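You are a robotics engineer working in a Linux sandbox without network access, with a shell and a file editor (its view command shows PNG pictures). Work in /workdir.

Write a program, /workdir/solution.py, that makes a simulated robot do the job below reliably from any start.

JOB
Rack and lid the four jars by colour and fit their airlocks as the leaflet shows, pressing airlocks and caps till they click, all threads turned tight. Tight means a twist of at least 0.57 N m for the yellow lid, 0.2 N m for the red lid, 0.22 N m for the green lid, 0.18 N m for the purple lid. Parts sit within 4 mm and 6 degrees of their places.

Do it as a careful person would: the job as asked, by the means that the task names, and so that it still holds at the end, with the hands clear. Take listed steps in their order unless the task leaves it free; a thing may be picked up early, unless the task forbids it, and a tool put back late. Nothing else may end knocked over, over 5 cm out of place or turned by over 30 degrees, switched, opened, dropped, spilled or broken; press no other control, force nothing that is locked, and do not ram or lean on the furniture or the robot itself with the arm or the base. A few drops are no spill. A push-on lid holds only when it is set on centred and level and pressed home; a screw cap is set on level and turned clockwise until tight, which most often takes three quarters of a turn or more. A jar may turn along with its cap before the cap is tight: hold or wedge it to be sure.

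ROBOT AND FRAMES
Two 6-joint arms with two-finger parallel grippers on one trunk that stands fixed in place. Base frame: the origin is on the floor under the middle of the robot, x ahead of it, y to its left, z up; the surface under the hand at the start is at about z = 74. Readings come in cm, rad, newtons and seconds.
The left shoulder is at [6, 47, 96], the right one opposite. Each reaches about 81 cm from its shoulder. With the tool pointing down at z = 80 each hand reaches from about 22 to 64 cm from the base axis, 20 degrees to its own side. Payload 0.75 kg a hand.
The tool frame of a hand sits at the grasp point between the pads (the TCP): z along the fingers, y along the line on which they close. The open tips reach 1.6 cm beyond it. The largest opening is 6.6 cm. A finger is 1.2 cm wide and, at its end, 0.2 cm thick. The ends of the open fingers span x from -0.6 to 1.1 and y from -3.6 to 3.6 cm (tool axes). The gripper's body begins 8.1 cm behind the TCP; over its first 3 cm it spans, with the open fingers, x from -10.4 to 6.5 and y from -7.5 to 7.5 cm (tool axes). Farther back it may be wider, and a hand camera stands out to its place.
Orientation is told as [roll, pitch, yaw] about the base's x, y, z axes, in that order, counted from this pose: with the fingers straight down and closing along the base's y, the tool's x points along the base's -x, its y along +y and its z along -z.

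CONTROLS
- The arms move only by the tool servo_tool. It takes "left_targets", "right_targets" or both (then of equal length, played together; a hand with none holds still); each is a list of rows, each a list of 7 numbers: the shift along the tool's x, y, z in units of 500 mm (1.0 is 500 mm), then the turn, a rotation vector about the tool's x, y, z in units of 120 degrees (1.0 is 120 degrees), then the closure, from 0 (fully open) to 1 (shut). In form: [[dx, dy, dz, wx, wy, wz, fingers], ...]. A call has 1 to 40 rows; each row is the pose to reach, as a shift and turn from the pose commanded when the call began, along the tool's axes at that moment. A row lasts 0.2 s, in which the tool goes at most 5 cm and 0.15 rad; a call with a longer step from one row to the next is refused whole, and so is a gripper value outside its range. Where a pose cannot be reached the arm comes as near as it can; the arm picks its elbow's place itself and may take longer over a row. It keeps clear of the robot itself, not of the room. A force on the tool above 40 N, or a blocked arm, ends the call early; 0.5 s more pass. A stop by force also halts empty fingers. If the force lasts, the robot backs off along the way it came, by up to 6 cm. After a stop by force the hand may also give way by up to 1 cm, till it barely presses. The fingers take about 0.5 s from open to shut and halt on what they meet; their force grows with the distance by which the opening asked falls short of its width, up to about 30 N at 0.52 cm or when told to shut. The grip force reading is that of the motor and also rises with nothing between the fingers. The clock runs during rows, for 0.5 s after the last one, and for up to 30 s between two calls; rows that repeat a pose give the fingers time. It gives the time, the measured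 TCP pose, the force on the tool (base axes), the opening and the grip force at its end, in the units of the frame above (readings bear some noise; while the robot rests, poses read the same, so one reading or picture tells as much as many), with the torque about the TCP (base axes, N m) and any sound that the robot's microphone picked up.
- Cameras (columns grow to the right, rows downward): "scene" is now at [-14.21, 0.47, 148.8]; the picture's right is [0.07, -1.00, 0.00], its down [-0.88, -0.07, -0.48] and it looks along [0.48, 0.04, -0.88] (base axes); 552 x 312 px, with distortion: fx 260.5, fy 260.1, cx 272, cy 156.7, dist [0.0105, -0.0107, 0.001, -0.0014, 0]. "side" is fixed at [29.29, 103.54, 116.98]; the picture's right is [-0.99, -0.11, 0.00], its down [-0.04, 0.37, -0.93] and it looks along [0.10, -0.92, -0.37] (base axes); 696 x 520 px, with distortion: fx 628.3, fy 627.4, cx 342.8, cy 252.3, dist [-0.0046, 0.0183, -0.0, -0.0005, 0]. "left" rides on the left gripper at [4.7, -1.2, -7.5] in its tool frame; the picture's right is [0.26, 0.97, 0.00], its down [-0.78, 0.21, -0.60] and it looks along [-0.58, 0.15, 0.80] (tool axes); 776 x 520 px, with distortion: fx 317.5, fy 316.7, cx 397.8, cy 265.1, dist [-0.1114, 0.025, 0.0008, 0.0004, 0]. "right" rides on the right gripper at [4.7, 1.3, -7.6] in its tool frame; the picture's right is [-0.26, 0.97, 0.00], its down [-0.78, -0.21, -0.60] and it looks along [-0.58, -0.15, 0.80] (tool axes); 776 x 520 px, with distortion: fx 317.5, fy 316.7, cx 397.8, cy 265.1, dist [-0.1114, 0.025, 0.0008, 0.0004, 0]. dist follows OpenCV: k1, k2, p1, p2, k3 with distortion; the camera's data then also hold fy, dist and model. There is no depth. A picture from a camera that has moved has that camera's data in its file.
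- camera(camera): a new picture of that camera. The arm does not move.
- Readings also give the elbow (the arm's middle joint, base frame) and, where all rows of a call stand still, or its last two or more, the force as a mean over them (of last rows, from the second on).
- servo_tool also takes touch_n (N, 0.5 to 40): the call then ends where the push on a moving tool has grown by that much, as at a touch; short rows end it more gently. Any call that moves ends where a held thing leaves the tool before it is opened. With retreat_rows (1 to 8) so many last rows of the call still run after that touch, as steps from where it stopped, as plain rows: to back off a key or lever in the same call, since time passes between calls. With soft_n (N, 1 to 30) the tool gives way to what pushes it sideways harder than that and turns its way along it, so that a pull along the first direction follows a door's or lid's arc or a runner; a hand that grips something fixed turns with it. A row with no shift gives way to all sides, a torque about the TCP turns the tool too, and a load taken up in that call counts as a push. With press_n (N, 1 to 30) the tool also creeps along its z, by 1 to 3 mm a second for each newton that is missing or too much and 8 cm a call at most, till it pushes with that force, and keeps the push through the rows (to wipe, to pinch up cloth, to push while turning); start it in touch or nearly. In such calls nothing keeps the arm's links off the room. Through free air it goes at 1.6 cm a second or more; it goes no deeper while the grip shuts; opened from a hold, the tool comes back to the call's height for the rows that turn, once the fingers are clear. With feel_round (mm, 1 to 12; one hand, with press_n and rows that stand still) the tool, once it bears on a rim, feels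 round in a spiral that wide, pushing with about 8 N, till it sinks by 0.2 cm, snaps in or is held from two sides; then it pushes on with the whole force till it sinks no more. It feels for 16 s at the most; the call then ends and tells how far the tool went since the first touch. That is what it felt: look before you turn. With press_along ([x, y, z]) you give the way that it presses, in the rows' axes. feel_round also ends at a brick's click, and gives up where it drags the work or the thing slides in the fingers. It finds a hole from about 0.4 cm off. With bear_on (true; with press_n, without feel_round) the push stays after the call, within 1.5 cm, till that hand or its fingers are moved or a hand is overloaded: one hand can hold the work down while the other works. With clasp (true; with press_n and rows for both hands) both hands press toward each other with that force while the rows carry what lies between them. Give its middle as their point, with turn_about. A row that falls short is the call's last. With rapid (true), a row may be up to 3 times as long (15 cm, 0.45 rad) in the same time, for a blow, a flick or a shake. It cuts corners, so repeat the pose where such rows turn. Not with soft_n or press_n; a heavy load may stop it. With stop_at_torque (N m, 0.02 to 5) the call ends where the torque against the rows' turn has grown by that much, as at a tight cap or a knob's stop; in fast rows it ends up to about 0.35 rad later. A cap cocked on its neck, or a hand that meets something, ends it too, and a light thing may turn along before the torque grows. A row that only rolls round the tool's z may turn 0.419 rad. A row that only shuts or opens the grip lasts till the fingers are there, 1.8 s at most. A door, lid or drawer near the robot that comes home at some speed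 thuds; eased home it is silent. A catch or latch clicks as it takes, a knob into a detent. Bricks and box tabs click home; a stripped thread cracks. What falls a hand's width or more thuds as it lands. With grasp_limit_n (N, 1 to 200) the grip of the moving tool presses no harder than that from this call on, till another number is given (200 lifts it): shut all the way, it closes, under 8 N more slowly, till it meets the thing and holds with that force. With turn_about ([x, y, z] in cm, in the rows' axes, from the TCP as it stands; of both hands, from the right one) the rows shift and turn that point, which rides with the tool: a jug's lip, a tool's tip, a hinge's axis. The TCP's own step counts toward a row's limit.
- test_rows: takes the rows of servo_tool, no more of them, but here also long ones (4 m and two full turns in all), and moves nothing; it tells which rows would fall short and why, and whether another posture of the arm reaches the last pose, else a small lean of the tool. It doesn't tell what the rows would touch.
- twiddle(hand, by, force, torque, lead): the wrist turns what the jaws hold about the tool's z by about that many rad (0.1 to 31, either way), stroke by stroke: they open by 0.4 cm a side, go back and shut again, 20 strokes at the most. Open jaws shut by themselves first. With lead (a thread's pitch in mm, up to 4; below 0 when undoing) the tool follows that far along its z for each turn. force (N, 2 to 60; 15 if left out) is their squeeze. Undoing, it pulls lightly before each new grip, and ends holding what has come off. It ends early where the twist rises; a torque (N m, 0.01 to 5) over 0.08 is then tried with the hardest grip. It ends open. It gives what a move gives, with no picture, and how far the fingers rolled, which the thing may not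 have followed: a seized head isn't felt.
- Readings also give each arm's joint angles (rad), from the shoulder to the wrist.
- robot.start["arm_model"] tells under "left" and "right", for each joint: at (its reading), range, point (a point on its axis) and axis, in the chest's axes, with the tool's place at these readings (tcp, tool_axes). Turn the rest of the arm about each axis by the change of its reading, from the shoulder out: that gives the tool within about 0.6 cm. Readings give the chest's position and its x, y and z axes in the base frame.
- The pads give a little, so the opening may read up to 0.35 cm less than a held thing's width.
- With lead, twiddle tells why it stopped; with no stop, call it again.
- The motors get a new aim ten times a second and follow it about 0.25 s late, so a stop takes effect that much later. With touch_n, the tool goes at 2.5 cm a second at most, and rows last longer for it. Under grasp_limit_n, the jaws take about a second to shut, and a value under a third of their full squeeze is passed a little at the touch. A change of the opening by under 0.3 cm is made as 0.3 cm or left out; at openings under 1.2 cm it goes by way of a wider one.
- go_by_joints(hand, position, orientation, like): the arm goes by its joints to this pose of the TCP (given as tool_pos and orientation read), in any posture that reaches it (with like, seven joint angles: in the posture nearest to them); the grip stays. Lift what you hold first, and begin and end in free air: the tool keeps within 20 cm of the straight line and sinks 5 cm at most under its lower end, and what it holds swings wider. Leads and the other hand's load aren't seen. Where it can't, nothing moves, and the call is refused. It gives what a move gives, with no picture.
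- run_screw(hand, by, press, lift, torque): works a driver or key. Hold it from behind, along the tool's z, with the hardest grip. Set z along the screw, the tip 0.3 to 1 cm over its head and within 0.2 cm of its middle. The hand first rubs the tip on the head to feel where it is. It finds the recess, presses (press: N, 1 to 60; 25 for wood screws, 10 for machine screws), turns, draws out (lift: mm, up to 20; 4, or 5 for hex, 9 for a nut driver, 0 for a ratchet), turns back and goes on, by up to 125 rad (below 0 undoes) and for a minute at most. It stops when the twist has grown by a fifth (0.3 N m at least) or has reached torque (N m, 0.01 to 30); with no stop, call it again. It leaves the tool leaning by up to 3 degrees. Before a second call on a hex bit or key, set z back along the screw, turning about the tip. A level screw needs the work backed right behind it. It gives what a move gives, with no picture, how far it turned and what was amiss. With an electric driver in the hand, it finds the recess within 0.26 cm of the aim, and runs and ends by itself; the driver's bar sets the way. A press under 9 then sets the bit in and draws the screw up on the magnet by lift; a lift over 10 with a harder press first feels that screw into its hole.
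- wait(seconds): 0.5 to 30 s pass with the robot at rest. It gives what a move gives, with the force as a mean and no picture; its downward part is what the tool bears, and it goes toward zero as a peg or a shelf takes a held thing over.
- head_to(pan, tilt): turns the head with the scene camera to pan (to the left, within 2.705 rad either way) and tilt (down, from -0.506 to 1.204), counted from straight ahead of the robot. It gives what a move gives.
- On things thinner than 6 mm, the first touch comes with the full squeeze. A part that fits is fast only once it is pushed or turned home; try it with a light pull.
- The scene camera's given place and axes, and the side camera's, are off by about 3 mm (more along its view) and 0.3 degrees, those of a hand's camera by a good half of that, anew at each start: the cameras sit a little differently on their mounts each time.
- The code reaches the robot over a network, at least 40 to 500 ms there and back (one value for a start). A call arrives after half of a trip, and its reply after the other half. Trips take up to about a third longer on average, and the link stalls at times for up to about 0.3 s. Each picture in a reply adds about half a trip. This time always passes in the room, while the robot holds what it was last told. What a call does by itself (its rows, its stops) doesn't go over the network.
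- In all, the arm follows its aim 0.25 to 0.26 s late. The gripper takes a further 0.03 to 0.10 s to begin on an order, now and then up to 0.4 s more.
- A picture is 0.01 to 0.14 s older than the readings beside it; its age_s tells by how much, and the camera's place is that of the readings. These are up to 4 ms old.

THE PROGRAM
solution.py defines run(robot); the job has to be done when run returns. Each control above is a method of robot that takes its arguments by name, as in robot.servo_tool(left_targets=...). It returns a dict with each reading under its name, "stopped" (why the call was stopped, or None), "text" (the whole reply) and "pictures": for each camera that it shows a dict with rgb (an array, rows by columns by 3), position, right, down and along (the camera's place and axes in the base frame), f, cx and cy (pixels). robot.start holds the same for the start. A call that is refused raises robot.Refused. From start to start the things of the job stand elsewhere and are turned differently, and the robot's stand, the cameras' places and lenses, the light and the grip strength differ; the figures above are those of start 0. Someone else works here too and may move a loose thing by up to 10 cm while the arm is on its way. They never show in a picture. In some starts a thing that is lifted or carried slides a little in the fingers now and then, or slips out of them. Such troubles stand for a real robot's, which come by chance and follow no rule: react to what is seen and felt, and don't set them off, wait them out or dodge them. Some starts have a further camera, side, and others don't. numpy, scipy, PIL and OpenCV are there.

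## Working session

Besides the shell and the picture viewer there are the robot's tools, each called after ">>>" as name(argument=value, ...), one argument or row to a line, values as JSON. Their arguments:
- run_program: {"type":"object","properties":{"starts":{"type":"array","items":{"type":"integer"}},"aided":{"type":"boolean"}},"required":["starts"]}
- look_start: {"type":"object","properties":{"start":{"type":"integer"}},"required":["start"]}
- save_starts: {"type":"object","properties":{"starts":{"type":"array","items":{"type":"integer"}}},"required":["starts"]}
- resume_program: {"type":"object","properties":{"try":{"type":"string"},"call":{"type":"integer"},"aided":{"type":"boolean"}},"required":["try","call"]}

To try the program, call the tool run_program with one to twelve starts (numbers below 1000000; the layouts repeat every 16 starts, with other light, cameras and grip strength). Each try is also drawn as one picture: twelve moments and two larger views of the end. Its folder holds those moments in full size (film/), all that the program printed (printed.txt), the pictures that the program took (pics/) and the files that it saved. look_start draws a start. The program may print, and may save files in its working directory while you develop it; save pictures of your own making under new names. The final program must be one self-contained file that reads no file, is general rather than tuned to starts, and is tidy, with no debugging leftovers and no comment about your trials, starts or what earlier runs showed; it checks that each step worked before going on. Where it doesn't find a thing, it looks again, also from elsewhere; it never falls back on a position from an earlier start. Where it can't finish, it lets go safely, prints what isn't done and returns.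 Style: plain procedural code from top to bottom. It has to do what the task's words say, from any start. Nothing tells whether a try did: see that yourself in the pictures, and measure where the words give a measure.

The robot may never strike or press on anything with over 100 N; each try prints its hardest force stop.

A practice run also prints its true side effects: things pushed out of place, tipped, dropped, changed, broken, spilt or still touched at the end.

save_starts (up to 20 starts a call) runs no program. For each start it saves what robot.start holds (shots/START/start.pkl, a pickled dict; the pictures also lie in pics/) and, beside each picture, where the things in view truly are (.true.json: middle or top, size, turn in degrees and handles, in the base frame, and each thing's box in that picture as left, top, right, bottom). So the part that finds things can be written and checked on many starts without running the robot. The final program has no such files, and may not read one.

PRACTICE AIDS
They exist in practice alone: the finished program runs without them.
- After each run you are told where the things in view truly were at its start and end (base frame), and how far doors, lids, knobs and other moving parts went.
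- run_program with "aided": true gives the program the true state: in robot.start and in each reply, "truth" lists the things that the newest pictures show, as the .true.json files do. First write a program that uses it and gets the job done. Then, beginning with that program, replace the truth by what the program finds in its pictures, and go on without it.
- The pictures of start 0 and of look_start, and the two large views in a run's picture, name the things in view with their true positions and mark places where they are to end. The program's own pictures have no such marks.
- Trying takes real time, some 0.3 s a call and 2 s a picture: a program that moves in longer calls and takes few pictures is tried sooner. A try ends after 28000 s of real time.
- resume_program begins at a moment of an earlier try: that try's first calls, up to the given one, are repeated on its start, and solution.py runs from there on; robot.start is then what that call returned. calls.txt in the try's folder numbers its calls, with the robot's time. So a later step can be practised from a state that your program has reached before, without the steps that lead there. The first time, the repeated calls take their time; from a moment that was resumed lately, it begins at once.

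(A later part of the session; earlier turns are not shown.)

```bash
cd /workdir && cat src/a_basics.py src/b_shapes.py src/d_world.py
```

```text
"""Racks four jars by colour, screws their lids on and fits airlocks, floats and dust caps.

Lengths are in cm, angles in rad. A pose is a 4 x 4 matrix in the base frame.
"""
import cv2
import numpy as np

UP = np.array([0.0, 0.0, 1.0])
DEG = np.pi / 180
HANDS = ("left", "right")
OTHER = {"left": "right", "right": "left"}
COLOURS = ("yellow", "red", "green", "purple")
TABLE_Z = 74.0


# ---------------------------------------------------------------- geometry

def unit(v):
    v = np.asarray(v, float)
    return v / (np.linalg.norm(v, axis=-1, keepdims=True) + 1e-12)


def norm(v):
    return np.linalg.norm(v, axis=-1)


def turn(vector):
    return cv2.Rodrigues(np.asarray(vector, float))[0]


def turn_vector(rotation):
    sine = np.array([rotation[2, 1] - rotation[1, 2], rotation[0, 2] - rotation[2, 0],
                     rotation[1, 0] - rotation[0, 1]]) / 2
    cosine = (np.trace(rotation) - 1) / 2
    if cosine < -0.99:
        return cv2.Rodrigues(np.ascontiguousarray(rotation))[0].ravel()
    return unit(sine) * np.arctan2(norm(sine), cosine)


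def angle_between(a, b):
    return np.arctan2(norm(np.cross(a, b)), np.dot(a, b))


def turn_onto(a, b):
    """The shortest rotation that takes direction a to direction b."""
    axis = np.cross(a, b)
    if norm(axis) < 1e-6:
        axis = np.cross(a, [0.6, 0.8, 0.01])
    return turn(unit(axis) * angle_between(a, b))


def pose(position, rotation=None):
    result = np.eye(4)
    result[:3, 3] = position
    if rotation is not None:
        result[:3, :3] = rotation
    return result


def inverse(frame):
    return pose(-frame[:3, :3].T @ frame[:3, 3], frame[:3, :3].T)


def to_outer(frame, points):
    return np.asarray(points) @ frame[:3, :3].T + frame[:3, 3]


def to_inner(frame, points):
    return (np.asarray(points) - frame[:3, 3]) @ frame[:3, :3]


def shifted(frame, shift):
    return pose(frame[:3, 3] + shift, frame[:3, :3])


def nudged(frame, step):
    """The frame after a shift step[:3] and a turn step[3:] about its own origin."""
    return pose(frame[:3, 3] + step[:3], turn(step[3:]) @ frame[:3, :3])


def step_between(a, b):
    return np.r_[b[:3, 3] - a[:3, 3], turn_vector(b[:3, :3] @ a[:3, :3].T)]


def turned_about(frame, point, vector):
    rotation = turn(vector)
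    return pose(point + rotation @ (frame[:3, 3] - point), rotation @ frame[:3, :3])


def ramp(value, low, high):
    return np.clip((value - low) / (high - low), 0, 1)


# ---------------------------------------------------------------- the arms' kinematics

TOOL_DOWN = np.diag([-1.0, 1.0, -1.0])
SHOULDER = {"left": np.array([6.0, 47.0, 96.0]), "right": np.array([6.0, -47.0, 96.0])}
JOINT_SIGN = {"left": np.array([-1, 1, 1, -1, 1, -1]), "right": np.ones(6)}
JOINT_AXIS = (2, 1, 1, 2, 1, 2)
LINKS = np.array([[0, 0, 0], [5.95, 0, 30], [0, 0, 20], [0, 0, 10], [0, 0, 10.48], [0, 0, 9.5]])
JOINT_LOW = np.array([-3.054, -1.815, 0.035, -3.054, -1.833, -3.054])
JOINT_HIGH = np.array([3.054, 1.222, 3.107, 3.054, 2.199, 3.054])


def arm_chain(hand, angles):
    """The tool's pose, and a point on and the direction of each joint's axis."""
    point, rotation, points, axes = SHOULDER[hand], np.eye(3), [], []
    for angle, axis, link in zip(angles, JOINT_AXIS, LINKS):
        points.append(point)
        axes.append(rotation[:, axis])
        rotation = rotation @ turn(np.eye(3)[axis] * angle)
        point = point + rotation @ link
    return pose(point, rotation), np.array(points), np.array(axes)


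def tool_at(hand, angles):
    return arm_chain(hand, angles)[0]


def jacobian(hand, angles):
    tool, points, axes = arm_chain(hand, angles)
    return np.r_[np.cross(axes, tool[:3, 3] - points).T, axes.T]


def angles_for(hand, tools):
    """Joint angles (elbow up, wrist bent down) for one or many tool poses; nan where out of reach."""
    upper, fore, bend = np.hypot(5.95, 30), 30.0, np.arctan2(5.95, 30)
    wrist = tools[..., :3, 3] - 19.98 * tools[..., :3, 2] - SHOULDER[hand]
    cosine = (norm(wrist) ** 2 - upper ** 2 - fore ** 2) / (2 * upper * fore)
    elbow = np.arccos(np.where(abs(cosine) <= 1, cosine, np.nan))
    waist = np.arctan2(wrist[..., 1], wrist[..., 0])
    lift = (np.arctan2(norm(wrist[..., :2]), wrist[..., 2])
            - np.arctan2(fore * np.sin(elbow), upper + fore * cosine))
    pitch = lift + elbow
    out = np.stack([np.cos(waist), np.sin(waist), 0 * waist], -1)
    forearm = np.stack([out * np.cos(pitch)[..., None] - UP * np.sin(pitch)[..., None], np.cross(UP, out),
                        out * np.sin(pitch)[..., None] + UP * np.cos(pitch)[..., None]], -2)
    m = forearm @ tools[..., :3, :3]
    return np.stack([waist, lift - bend, elbow + bend, np.arctan2(m[..., 1, 2], m[..., 0, 2]),
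                     np.arccos(np.clip(m[..., 2, 2], -1, 1)), np.arctan2(m[..., 2, 1], -m[..., 2, 0])], -1)


def read_pose(reading, hand):
    roll, pitch, yaw = reading[hand + "_orientation"]
    rotation = turn([0, 0, yaw]) @ turn([0, pitch, 0]) @ turn([roll, 0, 0]) @ TOOL_DOWN
    return pose(reading[hand + "_tool_pos"], rotation)


def read_angles(reading, hand):
    return np.array(reading[hand + "_joint angles"])[[0, 1, 3, 4, 5, 6]] * JOINT_SIGN[hand]


# ---------------------------------------------------------------- what the things look like
# A shape has its origin in its middle and its z along its axis. An edge point is a row of
# position, tangent, the normals of the two faces that meet there, the direction out of the
# marked region, the cue when it is an outline, the cue when both faces show, and its own number.

CUES = ("none", "own", "crease", "darker", "brighter", "line", "pale line", "greyer", "hole", "pale", "any") + COLOURS
CUE = {name: number for number, name in enumerate(CUES)}
SOCKET_X = dict(zip(COLOURS, (-13.5, -4.5, 4.5, 13.5)))
SOCKET_Y = 0.6


def edge_rows(points, tangents, face_a, face_b, outward, outline, inner):
    columns = np.broadcast_arrays(points, tangents, face_a, face_b, outward)
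    return np.hstack([*columns, np.tile([CUE[outline], CUE[inner]], (len(points), 1))])


def ring(radius, z, face_a, face_b, outward, outline, inner, count=36, x=0.0, y=0.0):
    """A circular edge; faces and outward are given as (radial, axial)."""
    angle = np.arange(count) * 2 * np.pi / count
    radial = np.c_[np.cos(angle), np.sin(angle), 0 * angle]
    a, b, out = (radial * v[0] + UP * v[1] for v in (face_a, face_b, outward))
    return edge_rows(radial * radius + [x, y, z], np.cross(UP, radial), a, b, out, outline, inner)


def straight(start, end, face_a, face_b, outward, outline, inner, spacing):
    count = max(2, int(norm(end - start) / spacing))
    points = start + np.outer((np.arange(count) + 1) / (count + 1), end - start)
    return edge_rows(points, unit(end - start), face_a, face_b, outward, outline, inner)


def rectangle_sides(middle, half_x, half_y):
    for out in np.array([[1.0, 0, 0], [0, 1, 0], [-1, 0, 0], [0, -1, 0]]):
        centre, along = middle + out * [half_x, half_y, 0], np.cross(UP, out) * [half_x, half_y, 0]
        yield centre - along, centre + along, out


def wooden_top(middle, half_x, half_y):
    return [straight(a, b, UP, out, out - UP, "darker", "brighter", 1.2)
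            for a, b, out in rectangle_sides(np.array(middle), half_x, half_y)]


def drum_edges(radius, low, high):
    return [ring(radius, high - 0.05, (0, 1), (1, 0), (1, -1), "own", "crease"),
            ring(radius, low, (0, -1), (1, 0), (1, 1), "own", "none")]


def rack_edges():
    edges = wooden_top([0, 0, 1.8], 18, 5)
    for colour, x in SOCKET_X.items():
        edges.append(ring(2.95, 1.8, (0, 1), (0, 1), (1, 0), "none", "darker", 24, x, SOCKET_Y))
        edges += [straight(a, b, UP, UP, out, "none", colour, 0.7)
                  for a, b, out in rectangle_sides(np.array([x, -3.82, 1.82]), 2.6, 0.87)]
    return edges


def shape(edges, flanks=(), drums=(), boxes=()):
    """flanks: (radius, z, radius, z, cue); drums: (radius, low, high); boxes: (middle, half sizes)."""
    rows = np.vstack([np.c_[edge, np.full(len(edge), number)] for number, edge in enumerate(edges)])
    radius = max([drum[0] for drum in drums] + [norm(box[1][:2]) for box in boxes])
    half = max([drum[2] for drum in drums] + [box[1][2] for box in boxes[:1]])
    return {"edges": rows, "flanks": flanks, "drums": drums, "boxes": boxes, "radius": radius, "half": half}


SHAPES = {
    "rack": shape(rack_edges(), boxes=[([0, 0, 0], [18, 5, 1.8])]),
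    "board": shape(wooden_top([0, 0, 0.5], 11.7, 12.9), boxes=[([0, 0, 0], [11.7, 12.9, 0.5])]),
    "holder": shape(wooden_top([0, 0, 0.5], 11.7, 12.9)
                    + [ring(0.5, 3.5, (0, 1), (0, 1), (1, 0), "none", "darker", 8, x, 8.5) for x in (-8.7, -2.9, 2.9, 8.7)],
                    boxes=[([0, 0, 0], [11.7, 12.9, 0.5]), ([0, 8.5, 2], [11.05, 1.7, 1.5])]),
    "jar": shape([ring(2.81, 1.88, (1, 0), (1, 0), (0, 1), "none", "own", 48),
                  ring(2.81, -0.3, (1, 0), (1, 0), (0, -1), "none", "own", 48),
                  ring(2.08, 5.48, (0, 0), (0, 0), (1, 0), "none", "line")],
                 flanks=[(2.81, -0.2, 2.81, 1.8, "own")], drums=[(2.8, -5.5, 3.4), (2.3, 3.4, 5.5)]),
    "lid": shape(drum_edges(2.585, -0.95, 0.65)
                 + [ring(1.04, 0.95, (0, 1), (1, 0), (1, 0), "hole", "none", 24),
                    ring(1.04, 0.7, (0, 1), (1, 0), (1, -1), "none", "hole", 24)],
                 flanks=[(2.58, -0.85, 2.58, 0.55, "own")], drums=[(2.6, -0.95, 0.65), (1.0, 0.65, 0.95)]),
    "airlock": shape([ring(1.58, 1.7, (1, 0), (1, 0), (0, 1), "none", "line", 48),
                      ring(1.58, 4.5, (0, 1), (1, 0), (1, -1), "greyer", "none"),
                      ring(1.51, 4.55, (0, 1), (0, 1), (1, 0), "none", "pale line"),
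                      ring(0.35, -4.5, (0, -1), (1, 0), (1, 1), "greyer", "none", 12)],
                     flanks=[(1.53, -0.6, 1.53, 4.3, "greyer"), (0.85, -1.9, 1.6, -0.85, "greyer"),
                             (0.35, -4.4, 0.47, -2.0, "greyer")],
                     drums=[(1.6, -0.9, 4.5), (1.0, -1.8, -0.9), (0.4, -4.5, -1.8)]),
    "float": shape(drum_edges(1.06, -1.7, 1.7), flanks=[(1.05, -1.6, 1.05, 1.6, "own")], drums=[(1.1, -1.7, 1.7)]),
    "cap": shape([ring(1.88, 0.56, (0, 1), (1, 0), (1, -1), "pale", "any", 54),
                  ring(1.85, -0.6, (0, -1), (1, 0), (1, 1), "any", "any")], drums=[(1.9, -0.6, 0.6)]),
}
SEE_THROUGH = ("jar", "airlock")
COLOUR_MIDDLE = {"jar": 0.8, "lid": 0.0, "airlock": 1.1, "float": 0.0, "cap": 0.0}
SURE_MATCH = {"rack": 0.5, "board": 0.4, "holder": 0.4, "jar": 0.52, "lid": 0.62, "airlock": 0.5, "float": 0.55, "cap": 0.7}
FIRST_MATCH = dict(SURE_MATCH, cap=0.88)

# One finger as two convex pieces: x, distance outward from its tip's inner face, z.
FINGER = (np.array([[0.85, 0, 1.9], [-0.2, 0, 1.8], [0.85, 0.25, 1.9], [-2.1, 0.65, -5.2], [2.0, 0.5, -3.6],
                    [2.0, 2.3, -3.6], [-2.1, 3.0, -5.2]]),
          np.array([[2.0, 0.5, -3.6], [2.0, 2.3, -3.6], [2.65, 0.65, -4.7], [2.65, 3.0, -4.7], [2.6, 3.2, -5.6],
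                    [1.9, 3.4, -7.3], [1.9, 0.75, -7.3], [-2.1, 0.65, -5.2], [-2.1, 0.75, -7.3]]))


# ---------------------------------------------------------------- the belief about arms and things
# One Kalman filter holds the errors of both arms, those of the cameras, and each thing's pose
# relative to what carries it. A twist is a small motion: velocity at the origin, then turn.

OFFSETS, BASE, FLEX, PLAY, MOUNT = slice(0, 6), slice(6, 12), slice(12, 18), slice(18, 24), slice(24, 30)
ARM_SPREAD = np.r_[0.02, 0.015, 0.015, 0.06, 0.045, 0.05, [0.6] * 3, [0.004] * 3,
                   1e-5, 0.002, 0.004, 0.006, 0.015, 1e-5, [0.03] * 3, [0.002] * 3, [0.2, 0.2, 0.3], [0.004] * 3]
HEAD_SPREAD = np.r_[[0.4] * 3, [0.006] * 3]
SLOTS = {"left": slice(0, 30), "right": slice(30, 60), "scene": slice(60, 66)}
STATE_SIZE = 66 + 6 * 23
LINK_WEIGHTS = np.array([0.0, 9.0, 6.0, 4.0, 0.0, 9.0])

ROBOT = {}
ARM = {}
THINGS = {}
BELIEF = {}


def spread(sideways, vertical, tilt, spin=1e-3):
    return np.array([sideways, sideways, vertical, tilt, tilt, spin])


def begin(robot):
    start = robot.start
    ROBOT.update(robot=robot, reading=start, heard="")
    THINGS.clear()
    BELIEF.update(errors=np.zeros(66), cov=np.diag(np.r_[ARM_SPREAD, ARM_SPREAD, HEAD_SPREAD,
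                                                         np.ones(STATE_SIZE - 66)] ** 2))
    for hand in HANDS:
        ARM[hand] = {"mount": inverse(read_pose(start, hand)) @ make_view(start["pictures"][hand])["frame"],
                     "command": read_pose(start, hand), "doubt": 10.0, "closure": 0.0, "push": 0.0, "bound": False}
    take_reading(start)


def take_reading(reading):
    ROBOT["reading"] = reading
    for hand in HANDS:
        ARM[hand].update(angles=read_angles(reading, hand), opening=reading[hand + "_grip_width"])
        match_angles(hand, read_pose(reading, hand))
    refresh()


def match_angles(hand, told):
    """Trims the joint angles, which are read coarsely, to the tool pose, which is read finely."""
    slopes = jacobian(hand, ARM[hand]["angles"]) * np.c_[[1, 1, 1, 20, 20, 20]]
    miss = step_between(tool_at(hand, ARM[hand]["angles"]), told) * [1, 1, 1, 20, 20, 20]
    ARM[hand]["angles"] = ARM[hand]["angles"] + np.linalg.solve(slopes.T @ slopes + np.eye(6), slopes.T @ miss)


def gravity_load(hand, angles):
    tool, points, axes = arm_chain(hand, angles)
    middles = (points + np.vstack([points[1:], points[5]])) / 2
    return np.array([axes[j] @ np.cross(UP, LINK_WEIGHTS[j:] @ (middles[j:] - points[j])) for j in range(6)]) / 100


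def base_error(hand):
    error = BELIEF["errors"][SLOTS[hand]][BASE]
    return shifted(turned_about(np.eye(4), SHOULDER[hand], error[3:]), error[:3])


def joint_error(hand, angles):
    errors = BELIEF["errors"][SLOTS[hand]]
    return errors[OFFSETS] + errors[FLEX] * gravity_load(hand, angles)


def true_angles(hand):
    return ARM[hand]["angles"] + joint_error(hand, ARM[hand]["angles"])


def carrier_pose(name):
    if name is None:
        return np.eye(4)
    return ARM[name]["tool"] if name in HANDS else carrier_pose(THINGS[name]["on"]) @ THINGS[name]["local"]


def refresh():
    for hand in HANDS:
        ARM[hand]["tool"] = nudged(base_error(hand) @ tool_at(hand, true_angles(hand)),
                                   BELIEF["errors"][SLOTS[hand]][PLAY])
    for thing in THINGS.values():
        thing["pose"] = carrier_pose(thing["name"])


def forget(slots, deviations):
    cov = BELIEF["cov"]
    cov[slots, :] = 0
    cov[:, slots] = 0
    cov[slots, slots] = np.diag(np.square(deviations))


def loosen(thing, deviations):
    BELIEF["cov"][thing["slots"], thing["slots"]] += np.diag(np.square(deviations))


def set_thing(thing, frame, deviations, on=None):
    """Believes anew where a thing is, and what carries it."""
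    thing.update(on=on, local=inverse(carrier_pose(on)) @ frame, known=True)
    forget(thing["slots"], deviations)
    refresh()


def add_thing(name, kind, colour):
    first = 66 + 6 * len(THINGS)
    THINGS[name] = {"name": name, "kind": kind, "colour": colour, "slots": slice(first, first + 6), "on": None,
                    "local": np.eye(4), "pose": np.eye(4), "known": False, "match": 0.0, "share": 0.0,
                    "way_up": 0.0, "fitted": False, "tight": False}
    return THINGS[name]


def known_things():
    return [thing for thing in THINGS.values() if thing["known"]]


def hand_holding(thing):
    return thing["on"] if thing["on"] in HANDS + (None,) else hand_holding(THINGS[thing["on"]])


def step_twists(axes, pivot):
    return np.block([[axes, np.cross(pivot, axes.T).T], [np.zeros((3, 3)), axes]])


def carrier_twists(name):
    """How a hand or thing moves for a change of each number in the state."""
    if name is None:
        return np.zeros((6, STATE_SIZE))
    if name not in HANDS:
        thing = THINGS[name]
        twists = carrier_twists(thing["on"])
        twists[:, thing["slots"]] = step_twists(carrier_pose(thing["on"])[:3, :3], thing["pose"][:3, 3])
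        return twists
    twists = np.zeros((6, STATE_SIZE))
    _, points, axes = arm_chain(name, true_angles(name))
    own = twists[:, SLOTS[name]]
    own[:, OFFSETS] = np.r_[np.cross(points, axes).T, axes.T]
    own[:, FLEX] = own[:, OFFSETS] * gravity_load(name, ARM[name]["angles"])
    own[:, BASE] = step_twists(np.eye(3), SHOULDER[name])
    own[:, PLAY] = step_twists(np.eye(3), ARM[name]["tool"][:3, 3])
    return twists


def place_camera(view):
    """Puts the view's camera where the belief has it, and returns its twists."""
    camera = view["camera"]
    errors = BELIEF["errors"][SLOTS[camera]]
    if camera == "scene":
        view["frame"] = nudged(view["told"], errors)
        twists = np.zeros((6, STATE_SIZE))
        twists[:, SLOTS[camera]] = step_twists(np.eye(3), view["frame"][:3, 3])
    else:
        view["frame"] = ARM[camera]["tool"] @ nudged(ARM[camera]["mount"], errors[MOUNT])
        twists = carrier_twists(camera)
        twists[:, SLOTS[camera]][:, MOUNT] = step_twists(ARM[camera]["tool"][:3, :3], view["frame"][:3, 3])
    return twists


def apply_step(step):
    BELIEF["errors"] += step[:66]
    for thing in known_things():
        thing["local"] = nudged(thing["local"], step[thing["slots"]])
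    refresh()


def matched_edges(view, thing, reach):
    edges = visible_edges(view, thing, known_things())
    return search_edges(view, edges, thing["colour"], reach) if len(edges["pixels"]) >= 6 else None


def correct_belief(view, things):
    """Fits the whole belief to the edges of these things; in the end only those count that match."""
    root = np.linalg.cholesky(BELIEF["cov"] + 1e-12 * np.eye(STATE_SIZE))
    total = np.zeros(STATE_SIZE)
    for share in (1, 0.5, 0.25, 0):
        own = place_camera(view)
        rows = [(np.zeros((1, STATE_SIZE)), np.zeros((1, 3)), np.zeros((1, 3)), np.ones(1), np.ones(1))]
        for thing in things:
            edges = visible_edges(view, thing, known_things())
            if len(edges["pixels"]) >= 6:
                slopes = pose_slopes(edges, 0) @ ((carrier_twists(thing["name"]) - own) @ root)
                reach = max(3, int(share * np.clip(2.5 * norm(slopes).mean(), 7, 26)))
                search_edges(view, edges, thing["colour"], reach)
                if share or match_of(edges) > 0.7 * SURE_MATCH[thing["kind"]]:
                    rows.append((slopes, edges["offset"], edges["score"], np.full(len(slopes), reach / 2),
                                 np.hypot(1.2, 0.06 * norm(edges["slope"]))))
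        slopes, offset, score, width, noise = (np.concatenate(column) for column in zip(*rows))
        step, weight = solve_edges(slopes, offset, score, np.eye(STATE_SIZE), -total, width, noise)
        total += step
        apply_step(root @ step)
    cov = root @ np.linalg.solve(np.eye(STATE_SIZE) + slopes.T @ (slopes * weight[:, None]), root.T)
    BELIEF["cov"] = (cov + cov.T) / 2
    place_camera(view)


def colour_marks():
    marks = [([x + side, -3.8, 1.8], colour) for colour, x in SOCKET_X.items() for side in (-1.6, 1.6)]
    return to_outer(THINGS["rack"]["pose"], [mark[0] for mark in marks]), np.array([mark[1] for mark in marks])


def align_roughly(view):
    """Finds a hand camera that may be many degrees off, by laying the known patches of colour on the picture."""
    twists = place_camera(view)
    points, colours = colour_marks()
    maps = {colour: (likeness(view["rgb"], colour) * (view["hidden"] == 0)).astype(np.float32)
            for colour in set(colours)}
    root = np.linalg.cholesky(twists @ BELIEF["cov"] @ twists.T)
    mean, cov, random = np.zeros(6), np.eye(6), np.random.default_rng(0)
    for blur in (9, 6, 4, 4):
        tries = random.multivariate_normal(mean, cov, 2500)
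        moves = (tries @ root.T)[:, None]
        pixels = project(view, points - moves[..., :3] - np.cross(moves[..., 3:], points))
        seen = np.zeros(pixels.shape[:2])
        for colour, colour_map in maps.items():
            seen[:, colours == colour] = sample(cv2.GaussianBlur(colour_map, (0, 0), blur), pixels[:, colours == colour])
        worth = np.where(in_sight(view, pixels), np.log(0.05 + seen), -1.0).sum(1) - 0.25 * (tries ** 2).sum(1)
        best = tries[np.argsort(-worth)[:50]]
        mean, cov = best.mean(0), 1.2 * np.cov(best.T)
    apply_step(BELIEF["cov"] @ twists.T @ np.linalg.solve(root.T, mean))
    place_camera(view)


def take_view(camera):
    view = make_view(ROBOT["robot"].camera(camera=camera)["pictures"][camera])
    view.update(camera=camera, told=view["frame"])
    if camera in HANDS:
        match_angles(camera, view["told"] @ inverse(ARM[camera]["mount"]))
        play = slice(SLOTS[camera].start + PLAY.start, SLOTS[camera].start + PLAY.stop)
        forget(play, ARM_SPREAD[PLAY])
        BELIEF["errors"][play] = 0
        refresh()
    place_camera(view)
    if camera in HANDS:
        hide_fingers(view, ARM[camera]["tool"], ARM[camera]["opening"])
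    return view
```

```bash
cd /workdir && cat src/e_find.py src/f_motion.py
```

```text
# ---------------------------------------------------------------- finding things

TABLE = {"outline": np.array([[19, -75], [95, -75], [95, 90], [19, 90]], np.float32), "leaflet": None}
FURNITURE = []
CARRIERS = ("rack", "board", "holder")


def ground_grid(xs, ys, z):
    x, y = np.meshgrid(xs, ys, indexing="ij")
    return np.stack([x, y, np.full(x.shape, z)], -1)


def table_margin(points):
    """How far points lie inside the table's outline."""
    corners = TABLE["outline"]
    inward = unit(np.roll(corners, -1, 0) - corners)[:, ::-1] * [-1, 1]
    return ((points[..., None, :2] - corners) * inward).sum(-1).min(-1)


def wood_colour(view):
    """How warm wood looks in this picture, and the tint and the brightness of the pale table top."""
    points = ground_grid(np.arange(20, 90), np.arange(-70, 90), TABLE_Z)
    pixels = project(view, points)
    rgb = sample(view["rgb"], pixels)[in_sight(view, pixels) & (table_margin(points) > 2)]
    rgb = np.vstack([rgb[np.subtract(*chroma(rgb)) > 0.4], [215, 170, 110]])
    red, blue = chroma(rgb)
    return np.median(red - blue), np.percentile(red + blue, 25), np.percentile(rgb[:, 1], 70)


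def colour_map(view, colour):
    if colour not in view:
        if colour in ("wood", "pale wood", "clear"):
            (red, blue), (warmth, tint, pale) = chroma(view["rgb"]), wood_colour(view)
            view["wood"] = ramp(red - blue - warmth, -0.24, -0.12)
            view["pale wood"] = ramp(view["rgb"][..., 1] / pale, 0.68, 0.85) * view["wood"]
            view["clear"] = ((1 - view["wood"]) * ramp(view["rgb"][..., 1], 55, 75)
                             * ramp(-abs(red + blue - tint - 0.15), -0.4, -0.3) * ramp(red - blue, -0.4, -0.25))
        else:
            view[colour] = likeness(view["rgb"], colour)
    return view[colour].astype(np.float32)


def largest_patch(mask):
    _, labels, stats, _ = cv2.connectedComponentsWithStats(cv2.morphologyEx(np.uint8(mask), cv2.MORPH_OPEN, np.ones((3, 3))))
    return labels == 1 + np.argmax(np.r_[stats[1:, 4], 0])


def find_table(view):
    """Notes the table's outline and the leaflet that leans on it."""
    points = ground_grid(np.arange(19, 100, 0.5), np.arange(-80, 100, 0.5), TABLE_Z)
    pixels = project(view, points)
    wood = largest_patch((sample(colour_map(view, "wood"), pixels) > 0.6) & in_sight(view, pixels))
    if wood.sum() > 5000:
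        TABLE["outline"] = cv2.convexHull(cv2.boxPoints(cv2.minAreaRect(np.float32(points[wood][:, :2]))))[:, 0]
    paper = cv2.morphologyEx(np.uint8(sample(colour_map(view, "clear"), pixels) > 0.6), cv2.MORPH_CLOSE, np.ones((3, 3)))
    paper = points[largest_patch(cv2.morphologyEx(paper, cv2.MORPH_OPEN, np.ones((1, 25))) * (table_margin(points) > 3))]
    if len(paper) > 300:
        foot = paper[paper[:, 0] < paper[:, 0].min() + 5]
        low, high = foot.min(0), foot.max(0)
        FURNITURE.append(({"drums": [], "boxes": [([7, 0, 12], [7, (high[1] - low[1]) / 2 + 2, 16])]},
                          pose([low[0] - 0.7, (low[1] + high[1]) / 2, TABLE_Z], turn([0, 33 * DEG, 0]))))


def carrier_marks(kind):
    """Points on a rack or board with the colour that is there (weight 1) or is not (weight -1)."""
    if kind == "rack":
        return [([[x + side, -3.8, 1.8] for side in (-2, 0, 2)], colour, 1) for colour, x in SOCKET_X.items()]
    half_x, half_y, top = SHAPES[kind]["boxes"][0][1]
    return [(np.vstack([np.linspace(a, b, 12)[1:-1] + 1.3 * weight * out
                        for a, b, out in rectangle_sides(-top * UP, half_x, half_y)]), "pale wood", weight)
            for weight in (1, -1)]


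def find_carrier(view, thing, ys):
    """Looks for the rack or a board with its middle in this range of y."""
    middles = ground_grid(np.arange(26, 64, 0.8), ys, TABLE_Z + SHAPES[thing["kind"]]["half"]).reshape(-1, 1, 3)
    marks, tries = carrier_marks(thing["kind"]), []
    maps = {colour: cv2.GaussianBlur(colour_map(view, colour), (0, 0), 1.5) for _, colour, _ in marks}
    for yaw in np.arange(-126, -53, 3) * DEG:
        worth = sum(weight * sample(maps[colour], project(view, middles + points @ turn([0, 0, yaw]).T)).mean(1)
                    for points, colour, weight in marks) / sum(weight > 0 for _, _, weight in marks)
        tries.append((worth.max(), pose(middles[np.argmax(worth), 0], turn([0, 0, yaw]))))
    worth, frame = max(tries, key=lambda found: found[0])
    if worth > 0.25:
        set_thing(thing, frame, spread(0.8, 0.02, 0.001, 0.04))
        if thing["kind"] == "rack" or view["camera"] in HANDS:
            correct_belief(view, [thing])


def support_heights(point, radius):
    """The heights of what lies under a disc about the point."""
    spots = point + radius * np.array([[0, 0, 0], [1, 0, 0], [-1, 0, 0], [0, 1, 0], [0, -1, 0]])
    heights = np.full(len(spots), TABLE_Z)
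    for thing in known_things():
        for middle, half in SHAPES[thing["kind"]]["boxes"]:
            over = (abs(to_inner(thing["pose"], spots) - middle) < half)[:, :2].all(1)
            heights[over] = np.maximum(heights[over], TABLE_Z + SHAPES[thing["kind"]]["half"] + middle[2] + half[2])
    return heights


def leaning_axes(tilt, count):
    angle = np.linspace(0, 2 * np.pi, count, endpoint=False)
    return list(np.c_[np.sin(tilt) * np.cos(angle), np.sin(tilt) * np.sin(angle), np.full(count, np.cos(tilt))])


def resting_height(kind, axis):
    """How high a part's middle is over a flat support."""
    return max(radius * norm(axis[:2]) - min(low * axis[2], high * axis[2]) for radius, low, high in SHAPES[kind]["drums"])


def resting_poses(view, kind, pixel):
    """Ways in which a part could rest so that the middle of its colour shows at this pixel."""
    axes = [UP] + leaning_axes(90 * DEG, 24 if kind in SEE_THROUGH else 16)
    axes += leaning_axes(25 * DEG, 6 * (kind in ("lid", "cap")))
    poses = []
    for axis in axes:
        lift = 1.8 if kind == "airlock" and axis[2] == 1 else resting_height(kind, axis)
        for level in TABLE_Z + np.array([0, 1, 3.6, 4]):
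            middle = point_at_height(view, pixel, level + lift + COLOUR_MIDDLE[kind] * axis[2]) - COLOUR_MIDDLE[kind] * axis
            if abs(support_heights(middle, 0.8) - level).min() < 0.1 and (lift != 1.8 or level > 77):
                poses.append(pose(middle, turn_onto(UP, axis)))
    return poses


def coloured_outlines(view, kind, frame):
    """Convex outlines, in pixels, that together cover the part's colour."""
    circle = np.array(leaning_axes(90 * DEG, 16))
    if kind == "jar":
        low, high = (project(view, to_outer(frame, 2.81 * circle + z * UP)) for z in (-0.3, 1.88))
        facing = (circle + np.roll(circle, 1, 0)) @ to_inner(frame, view["frame"][:3, 3]) / 2
        groups = [np.array([low[i - 1], low[i], high[i], high[i - 1]]) for i in range(16)
                  if facing[i] >= min(2.8, facing.max())]
    elif kind == "rack":
        groups = [project(view, to_outer(frame, [a for a, _, _ in rectangle_sides(np.array([x, -3.8, 1.8]), 2.9, 1.1)]))
                  for x in SOCKET_X.values()]
    else:
        groups = [project(view, to_outer(frame, np.vstack([radius * circle + z * UP for z in (low, high)])))
                  for radius, low, high in SHAPES[kind]["drums"]]
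    return [cv2.convexHull(np.float32(np.clip(group, -3000, 3000)))[:, 0] for group in groups]


def painted(size, outlines):
    canvas = np.zeros(size, np.uint8)
    for outline in outlines:
        cv2.fillConvexPoly(canvas, np.int32(outline * 16), 1, shift=4)
    return canvas


def unexplained(view, thing):
    """From -1 to 1: where the picture has this part's colour, leaving out what is hidden or taken by others."""
    outlines = [outline for other in known_things() if other is not thing
                for outline in coloured_outlines(view, other["kind"], other["pose"])]
    free = (view["hidden"] | cv2.dilate(painted(view["hidden"].shape, outlines), np.ones((3, 3)))) == 0
    if "on table" not in view:
        height, width = free.shape
        points = point_at_height(view, np.mgrid[1:height:4, 1:width:4][::-1].transpose(1, 2, 0), TABLE_Z)
        fine = (table_margin(points) > 1).ravel()
        for solid, frame in FURNITURE:
            fine &= ~blocks_sight(solid, frame, points.reshape(-1, 3), view["frame"][:3, 3], 0.3)
        view["on table"] = cv2.resize(np.uint8(fine.reshape(points.shape[:2])), (width, height))
    return (2 * colour_map(view, thing["colour"]) * view["on table"] - 1) * free


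def slide_onto(view, signs, kind, frame, reach):
    """Slides a resting pose to where its colour best covers the signs. Returns the worth and that pose."""
    outlines = coloured_outlines(view, kind, frame)
    low, high = np.vstack(outlines).min(0), np.vstack(outlines).max(0)
    scale = min(1.0, 36 / (high - low).max())
    size, border = np.int32((high - low) * scale) + 9, int(reach * scale) + 2
    inside = painted(size[::-1], [(outline - low) * scale + 4 for outline in outlines])
    rim = cv2.dilate(inside, np.ones((7, 7))) - cv2.dilate(inside, np.ones((3, 3)))
    window = cv2.warpAffine(signs, np.c_[np.eye(2) * scale, 4 + border - low * scale], tuple(map(int, size + 2 * border)))
    worth = cv2.matchTemplate(window, np.float32(0.65 * inside / inside.sum() - 0.35 * rim / rim.sum()), cv2.TM_CCORR)
    _, best, _, spot = cv2.minMaxLoc(worth)
    pixel = project(view, frame[:3, 3]) + (np.array(spot) - border) / scale
    return best, pose(point_at_height(view, pixel, frame[2, 3]), frame[:3, :3])


def colour_patches(view, signs, kind):
    """Middle and extent, in pixels, of each patch of colour that is large enough to be this part."""
    mask = cv2.morphologyEx(np.uint8(signs > 0), cv2.MORPH_OPEN, np.ones((2, 2) if view["camera"] == "scene" else (4, 4)))
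    _, _, stats, middles = cv2.connectedComponentsWithStats(cv2.morphologyEx(mask, cv2.MORPH_CLOSE, np.ones((5, 5))))
    patches = []
    for (_, _, width, height, area), middle in sorted(zip(stats[1:], middles[1:]), key=lambda patch: -patch[0][4]):
        distance = norm(point_at_height(view, middle, TABLE_Z + 3) - view["frame"][:3, 3])
        if area * (distance / view["lens"][0]) ** 2 > (1.2 if kind == "float" or view["camera"] == "scene" else 3):
            patches.append((middle, max(width, height), distance))
    return patches[:8]


def fit_alone(view, thing, frame, deviations, reaches=(7, 4, 3)):
    """A copy of the thing, moved from this pose onto the picture's edges, and rated."""
    trial, total = dict(thing, pose=frame), np.zeros(6)
    for reach in reaches:
        edges = matched_edges(view, trial, reach)
        if edges:
            step = solve_edges(pose_slopes(edges, trial["pose"][:3, 3]), edges["offset"], edges["score"],
                               np.diag(deviations ** -2.0), -total, reach / 2, 1.2)[0]
            total += step
            trial["pose"] = nudged(trial["pose"], step)
    return rate(view, trial)


def best_sighting(view, thing, signs, middle, extent):
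    """The likeliest resting pose of the part at one patch of its colour, if any is convincing."""
    kind = thing["kind"]
    tries = sorted((slide_onto(view, signs, kind, frame, extent / 3) for frame in resting_poses(view, kind, middle)),
                   key=lambda found: -found[0] - 0.08 * (found[1][2, 2] > 0.99))
    fits = [dict(fit_alone(view, thing, frame, spread(0.4, 0.2, 0.12, 0.12)), cover=worth)
            for worth, frame in tries[:8] if worth > 0.3]
    best = max(fits, default=None,
               key=lambda fit: fit["match"] * fit["share"] ** 0.3 + 0.5 * fit["cover"] + 0.06 * (fit["pose"][2, 2] > 0.99))
    return best if best and best["share"] > 0.5 and best["match"] > FIRST_MATCH[kind] else None


def find_parts(view):
    """Looks in a hand's picture for all the parts that are missing."""
    for sort in dict.fromkeys((thing["kind"], thing["colour"]) for thing in THINGS.values() if thing["kind"] not in CARRIERS):
        missing = [thing for thing in THINGS.values() if (thing["kind"], thing["colour"]) == sort and not thing["known"]]
        barren = [np.full(2, -99)]
        for thing in missing:
            signs = unexplained(view, thing)
            for middle, extent, distance in colour_patches(view, signs, thing["kind"]):
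                if distance < 48 and norm(np.array(barren) - middle).min() > 3:
                    found = best_sighting(view, thing, signs, middle, extent)
                    if found:
                        accept_sighting(view, thing, found)
                        break
                    barren.append(middle)
            else:
                break


def accept_sighting(view, thing, found):
    for other in known_things():
        alike = other["kind"] == thing["kind"] and other["colour"] == thing["colour"] and other["on"] is None
        if alike and norm(other["pose"][:3, 3] - found["pose"][:3, 3]) < 1.3 * SHAPES[thing["kind"]]["radius"]:
            other["known"] = False
    frame, tilt = found["pose"], 0.15
    if thing["kind"] == "float" and frame[2, 2] > 0.9:
        frame, tilt = pose(frame[:3, 3]), 0.01
    set_thing(thing, frame, spread(0.6, 0.45, tilt, tilt))
    correct_belief(view, [thing])
    thing.update(way_up=0.0, fitted=False)
    check_way_up(view, rate(view, thing))


def flipped(thing):
    """The thing's pose end for end, about the middle of what shows best."""
    middle = {"jar": 0.79, "airlock": 1.7}.get(thing["kind"], 0.0)
    return thing["pose"] @ pose([0, 0, 2 * middle], np.diag([1.0, -1.0, -1.0]))


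def way_up_evidence(view, thing):
    """Above 0 if the top is at the end believed: a float's hollow and a jar's foot look dark."""
    eye = to_inner(thing["pose"], view["frame"][:3, 3])
    if thing["kind"] == "float":
        end = 1.7 * np.sign(eye[2]) * UP
        pixels = project(view, to_outer(thing["pose"], [end, unit(eye * [1, 1, 0])]))
        at_end, at_side = sample(view["rgb"], pixels)[:, 2] + 8
        clear = in_sight(view, pixels).all() * ramp(unit(eye - end) @ unit(end), 0.2, 0.4)
        return clear * np.sign(eye[2]) * np.clip(2 * np.log(at_end / at_side / 0.5), -1, 1)
    if thing["kind"] == "jar":
        upper = unit((unit(eye) + thing["pose"][2, :3]) * [1, 1, 0])
        arc = np.array([[turn(a * UP) @ upper * 2.7 + z * UP for z in np.linspace(-5.7, -4.8, 10)]
                        for a in np.linspace(-0.7, 0.7, 7)])
        pixels = np.array([project(view, to_outer(frame, arc)) for frame in (thing["pose"], flipped(thing))])
        foot, beyond_mouth = np.median(sample(view["rgb"], pixels).mean(-1).min(-1), 1) + 8
        return in_sight(view, pixels).all() * np.clip(1.5 * np.log(beyond_mouth / foot), -1, 1)
    other_way = fit_alone(view, thing, flipped(thing), spread(0.2, 0.2, 0.05, 0.05), (4, 3))
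    return np.clip(6 * (thing["match"] - other_way["match"]), -1, 1)


def check_way_up(view, thing):
    if thing["share"] > 0.5 and thing["pose"][2, 2] < 0.6 and thing["on"] is None:
        thing["way_up"] = min(thing["way_up"] + way_up_evidence(view, thing), 3.0)
        if thing["way_up"] < 0:
            thing.update(local=flipped(thing), way_up=-thing["way_up"])
            loosen(thing, spread(0.2, 0.1, 0.05, 0.05))
            refresh()


def rate(view, thing):
    """Notes which share of the thing's edges the picture can show, and how well those match."""
    edges = matched_edges(view, thing, 4)
    thing.update(share=edges["share"] if edges else 0.0, match=match_of(edges) if edges else 0.0)
    return thing


# ---------------------------------------------------------------- moving
# The joints are soft springs with friction. Their torques tell how far each lags behind its command,
# so commands are led ahead by what friction and a wanted push will take.

STIFFNESS = np.array([180.0, 143.0, 280.0, 55.0, 110.0, 30.0])
FRICTION = np.array([0.38, 2.2, 1.55, 0.11, 0.33, 0.06])
UNBORNE = np.array([0.0, 0.45, 0.15, 0.0, 0.0, 0.0])
SAG = np.array([0.0, 0.002, 0.0015, 0.008, 0.008, 0.0])
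FULL_OPENING = 6.6


def push_torques(hand, angles, push):
    """The joint torques with which the tool pushes down by so many N."""
    return -push * jacobian(hand, angles)[2] / 100


def motor_torques(hand):
    angles, push = ARM[hand]["angles"], ARM[hand]["push"]
    _, points, axes = arm_chain(hand, angles)
    force, moment = ROBOT["reading"][hand + "_ft_force"] - push * UP, ROBOT["reading"][hand + "_wrist_torque"]
    return push_torques(hand, angles, push) - np.cross(axes, points[4] - points) @ force / 100 - axes @ moment


def command_for(hand, angles, torques):
    return tool_at(hand, angles + torques / STIFFNESS - SAG * gravity_load(hand, angles))


def spring_torques(hand):
    """The joint torques that the lag behind the command tells."""
    angles = ARM[hand]["angles"]
    return np.nan_to_num(angles_for(hand, ARM[hand]["command"]) - angles + SAG * gravity_load(hand, angles)) * STIFFNESS


def reckon_command(hand, added_doubt):
    """Blends the command as it was sent with the one that the torques tell."""
    arm = ARM[hand]
    felt = command_for(hand, arm["angles"], motor_torques(hand))
    doubt = arm["doubt"] + added_doubt
    gain = doubt / (doubt + (300 if arm["push"] or arm["bound"] else 1))
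    arm.update(command=nudged(arm["command"], gain * step_between(arm["command"], felt)), doubt=doubt * (1 - gain))


def send_commands(commands, **options):
    """One servo call for one hand or both; steps that are too long are split. False if it was stopped."""
    rows = {hand: [ARM[hand]["command"]] for hand in commands}
    for poses in zip(*commands.values()):
        steps = [step_between(rows[hand][-1], command) for hand, command in zip(commands, poses)]
        parts = int(max(max(norm(step[:3]) / 4.8, norm(step[3:]) / 0.145) for step in steps)) + 1
        for hand, step in zip(commands, steps):
            rows[hand] += [nudged(rows[hand][-1], step * (i + 1) / parts) for i in range(parts)]
    for hand, poses in rows.items():
        options[hand + "_targets"] = [[*map(float, np.r_[step[:3, 3] / 50, turn_vector(step[:3, :3]) / (120 * DEG)]),
                                       ARM[hand]["closure"]] for step in inverse(poses[0]) @ poses[1:41]]
    reading = ROBOT["robot"].servo_tool(**options)
    ROBOT["heard"] += reading["text"]
    take_reading(reading)
    for hand, poses in rows.items():
        moved = step_between(poses[0], poses[-1])
        ARM[hand]["command"] = poses[:41][-1]
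        reckon_command(hand, 0.4 + (norm(moved[:3]) / 15) ** 2 + norm(moved[3:]) ** 2)
    if reading["stopped"]:
        for hand in HANDS:
            ARM[hand]["push"] = 0.0
            reckon_command(hand, 1e6)
    return not reading["stopped"]


def commands_along(hand, path, pushes):
    """Commanded poses that lead the soft arm along true joint angles while it pushes down so hard."""
    last = ARM[hand]["angles"]
    side = np.clip((spring_torques(hand) + UNBORNE) / FRICTION, -1, 1) * (ARM[hand]["push"] == 0)
    commands = []
    for angles, push in zip(path, pushes):
        motor = angles - joint_error(hand, angles)
        side = np.clip(side + (motor - last) / 0.0015, -1, 1)
        torques = push_torques(hand, angles, push) if push else side * FRICTION - UNBORNE
        commands.append(command_for(hand, motor, torques))
        last = motor
    return commands + [commands[-1] if pushes[-1] else command_for(hand, last, -UNBORNE)]


def follow(paths, rest=1, push=0.0):
    """Leads the hands along paths of true joint angles. False if that is impossible or was stopped."""
    if any(np.isnan(path).any() for path in paths.values()):
        return False
    count = max(len(path) for path in paths.values()) + rest
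    commands = {}
    for hand, path in paths.items():
        pushes = ARM[hand]["push"] + (push - ARM[hand]["push"]) * ramp(np.arange(count), -1, min(3, count - 1))
        commands[hand] = np.array(commands_along(hand, list(path) + [path[-1]] * (count - len(path)), pushes))
        ARM[hand]["push"] = push
    return all(send_commands({hand: poses[rows] for hand, poses in commands.items()})
               for rows in np.array_split(np.arange(count + 1), count // 24 + 1))


def goal_angles(hand, tools):
    """The true joint angles at which the hand truly has these poses."""
    return angles_for(hand, inverse(base_error(hand)) @ tools)


def line_path(hand, start, end, speed):
    """Joint angles along a straight line at about this many cm a second."""
    step = step_between(start, end)
    count = int(max(norm(step[:3]) / (0.2 * speed), norm(step[3:]) / min(0.1, 0.025 * speed))) + 1
    return goal_angles(hand, np.array([nudged(start, step * (i + 1) / count) for i in range(count)]))


def go_straight(hand, goal, speed=10.0, rest=1, push=0.0):
    return follow({hand: line_path(hand, ARM[hand]["tool"], goal, speed)}, rest, push)


def settle(hand, goal, within=0.08, tries=3):
    """Repeats small corrections till the hand rests at the goal."""
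    for _ in range(tries):
        miss = step_between(ARM[hand]["tool"], goal)
        if norm(miss[:3] * [1, 1, 0.5]) < within and norm(miss[3:]) < 0.15 * within:
            break
        go_straight(hand, goal, 3.0, 2)


def set_opening(hand, opening):
    ARM[hand]["closure"] = float(np.clip(1 - opening / FULL_OPENING, 0, 1))
    send_commands({hand: [ARM[hand]["command"]]})


def joint_path(hand, start, end, speed=18.0):
    probes = [tool_at(hand, start + (end - start) * s) for s in np.linspace(0, 1, 7)]
    steps = np.array([step_between(a, b) for a, b in zip(probes, probes[1:])])
    count = int(6 * max(norm(steps[:, :3]).max() / (0.2 * speed), norm(steps[:, 3:]).max() / 0.12)) + 1
    return start + (end - start) * np.c_[np.r_[0.3, 1:count + 1] / count]
```

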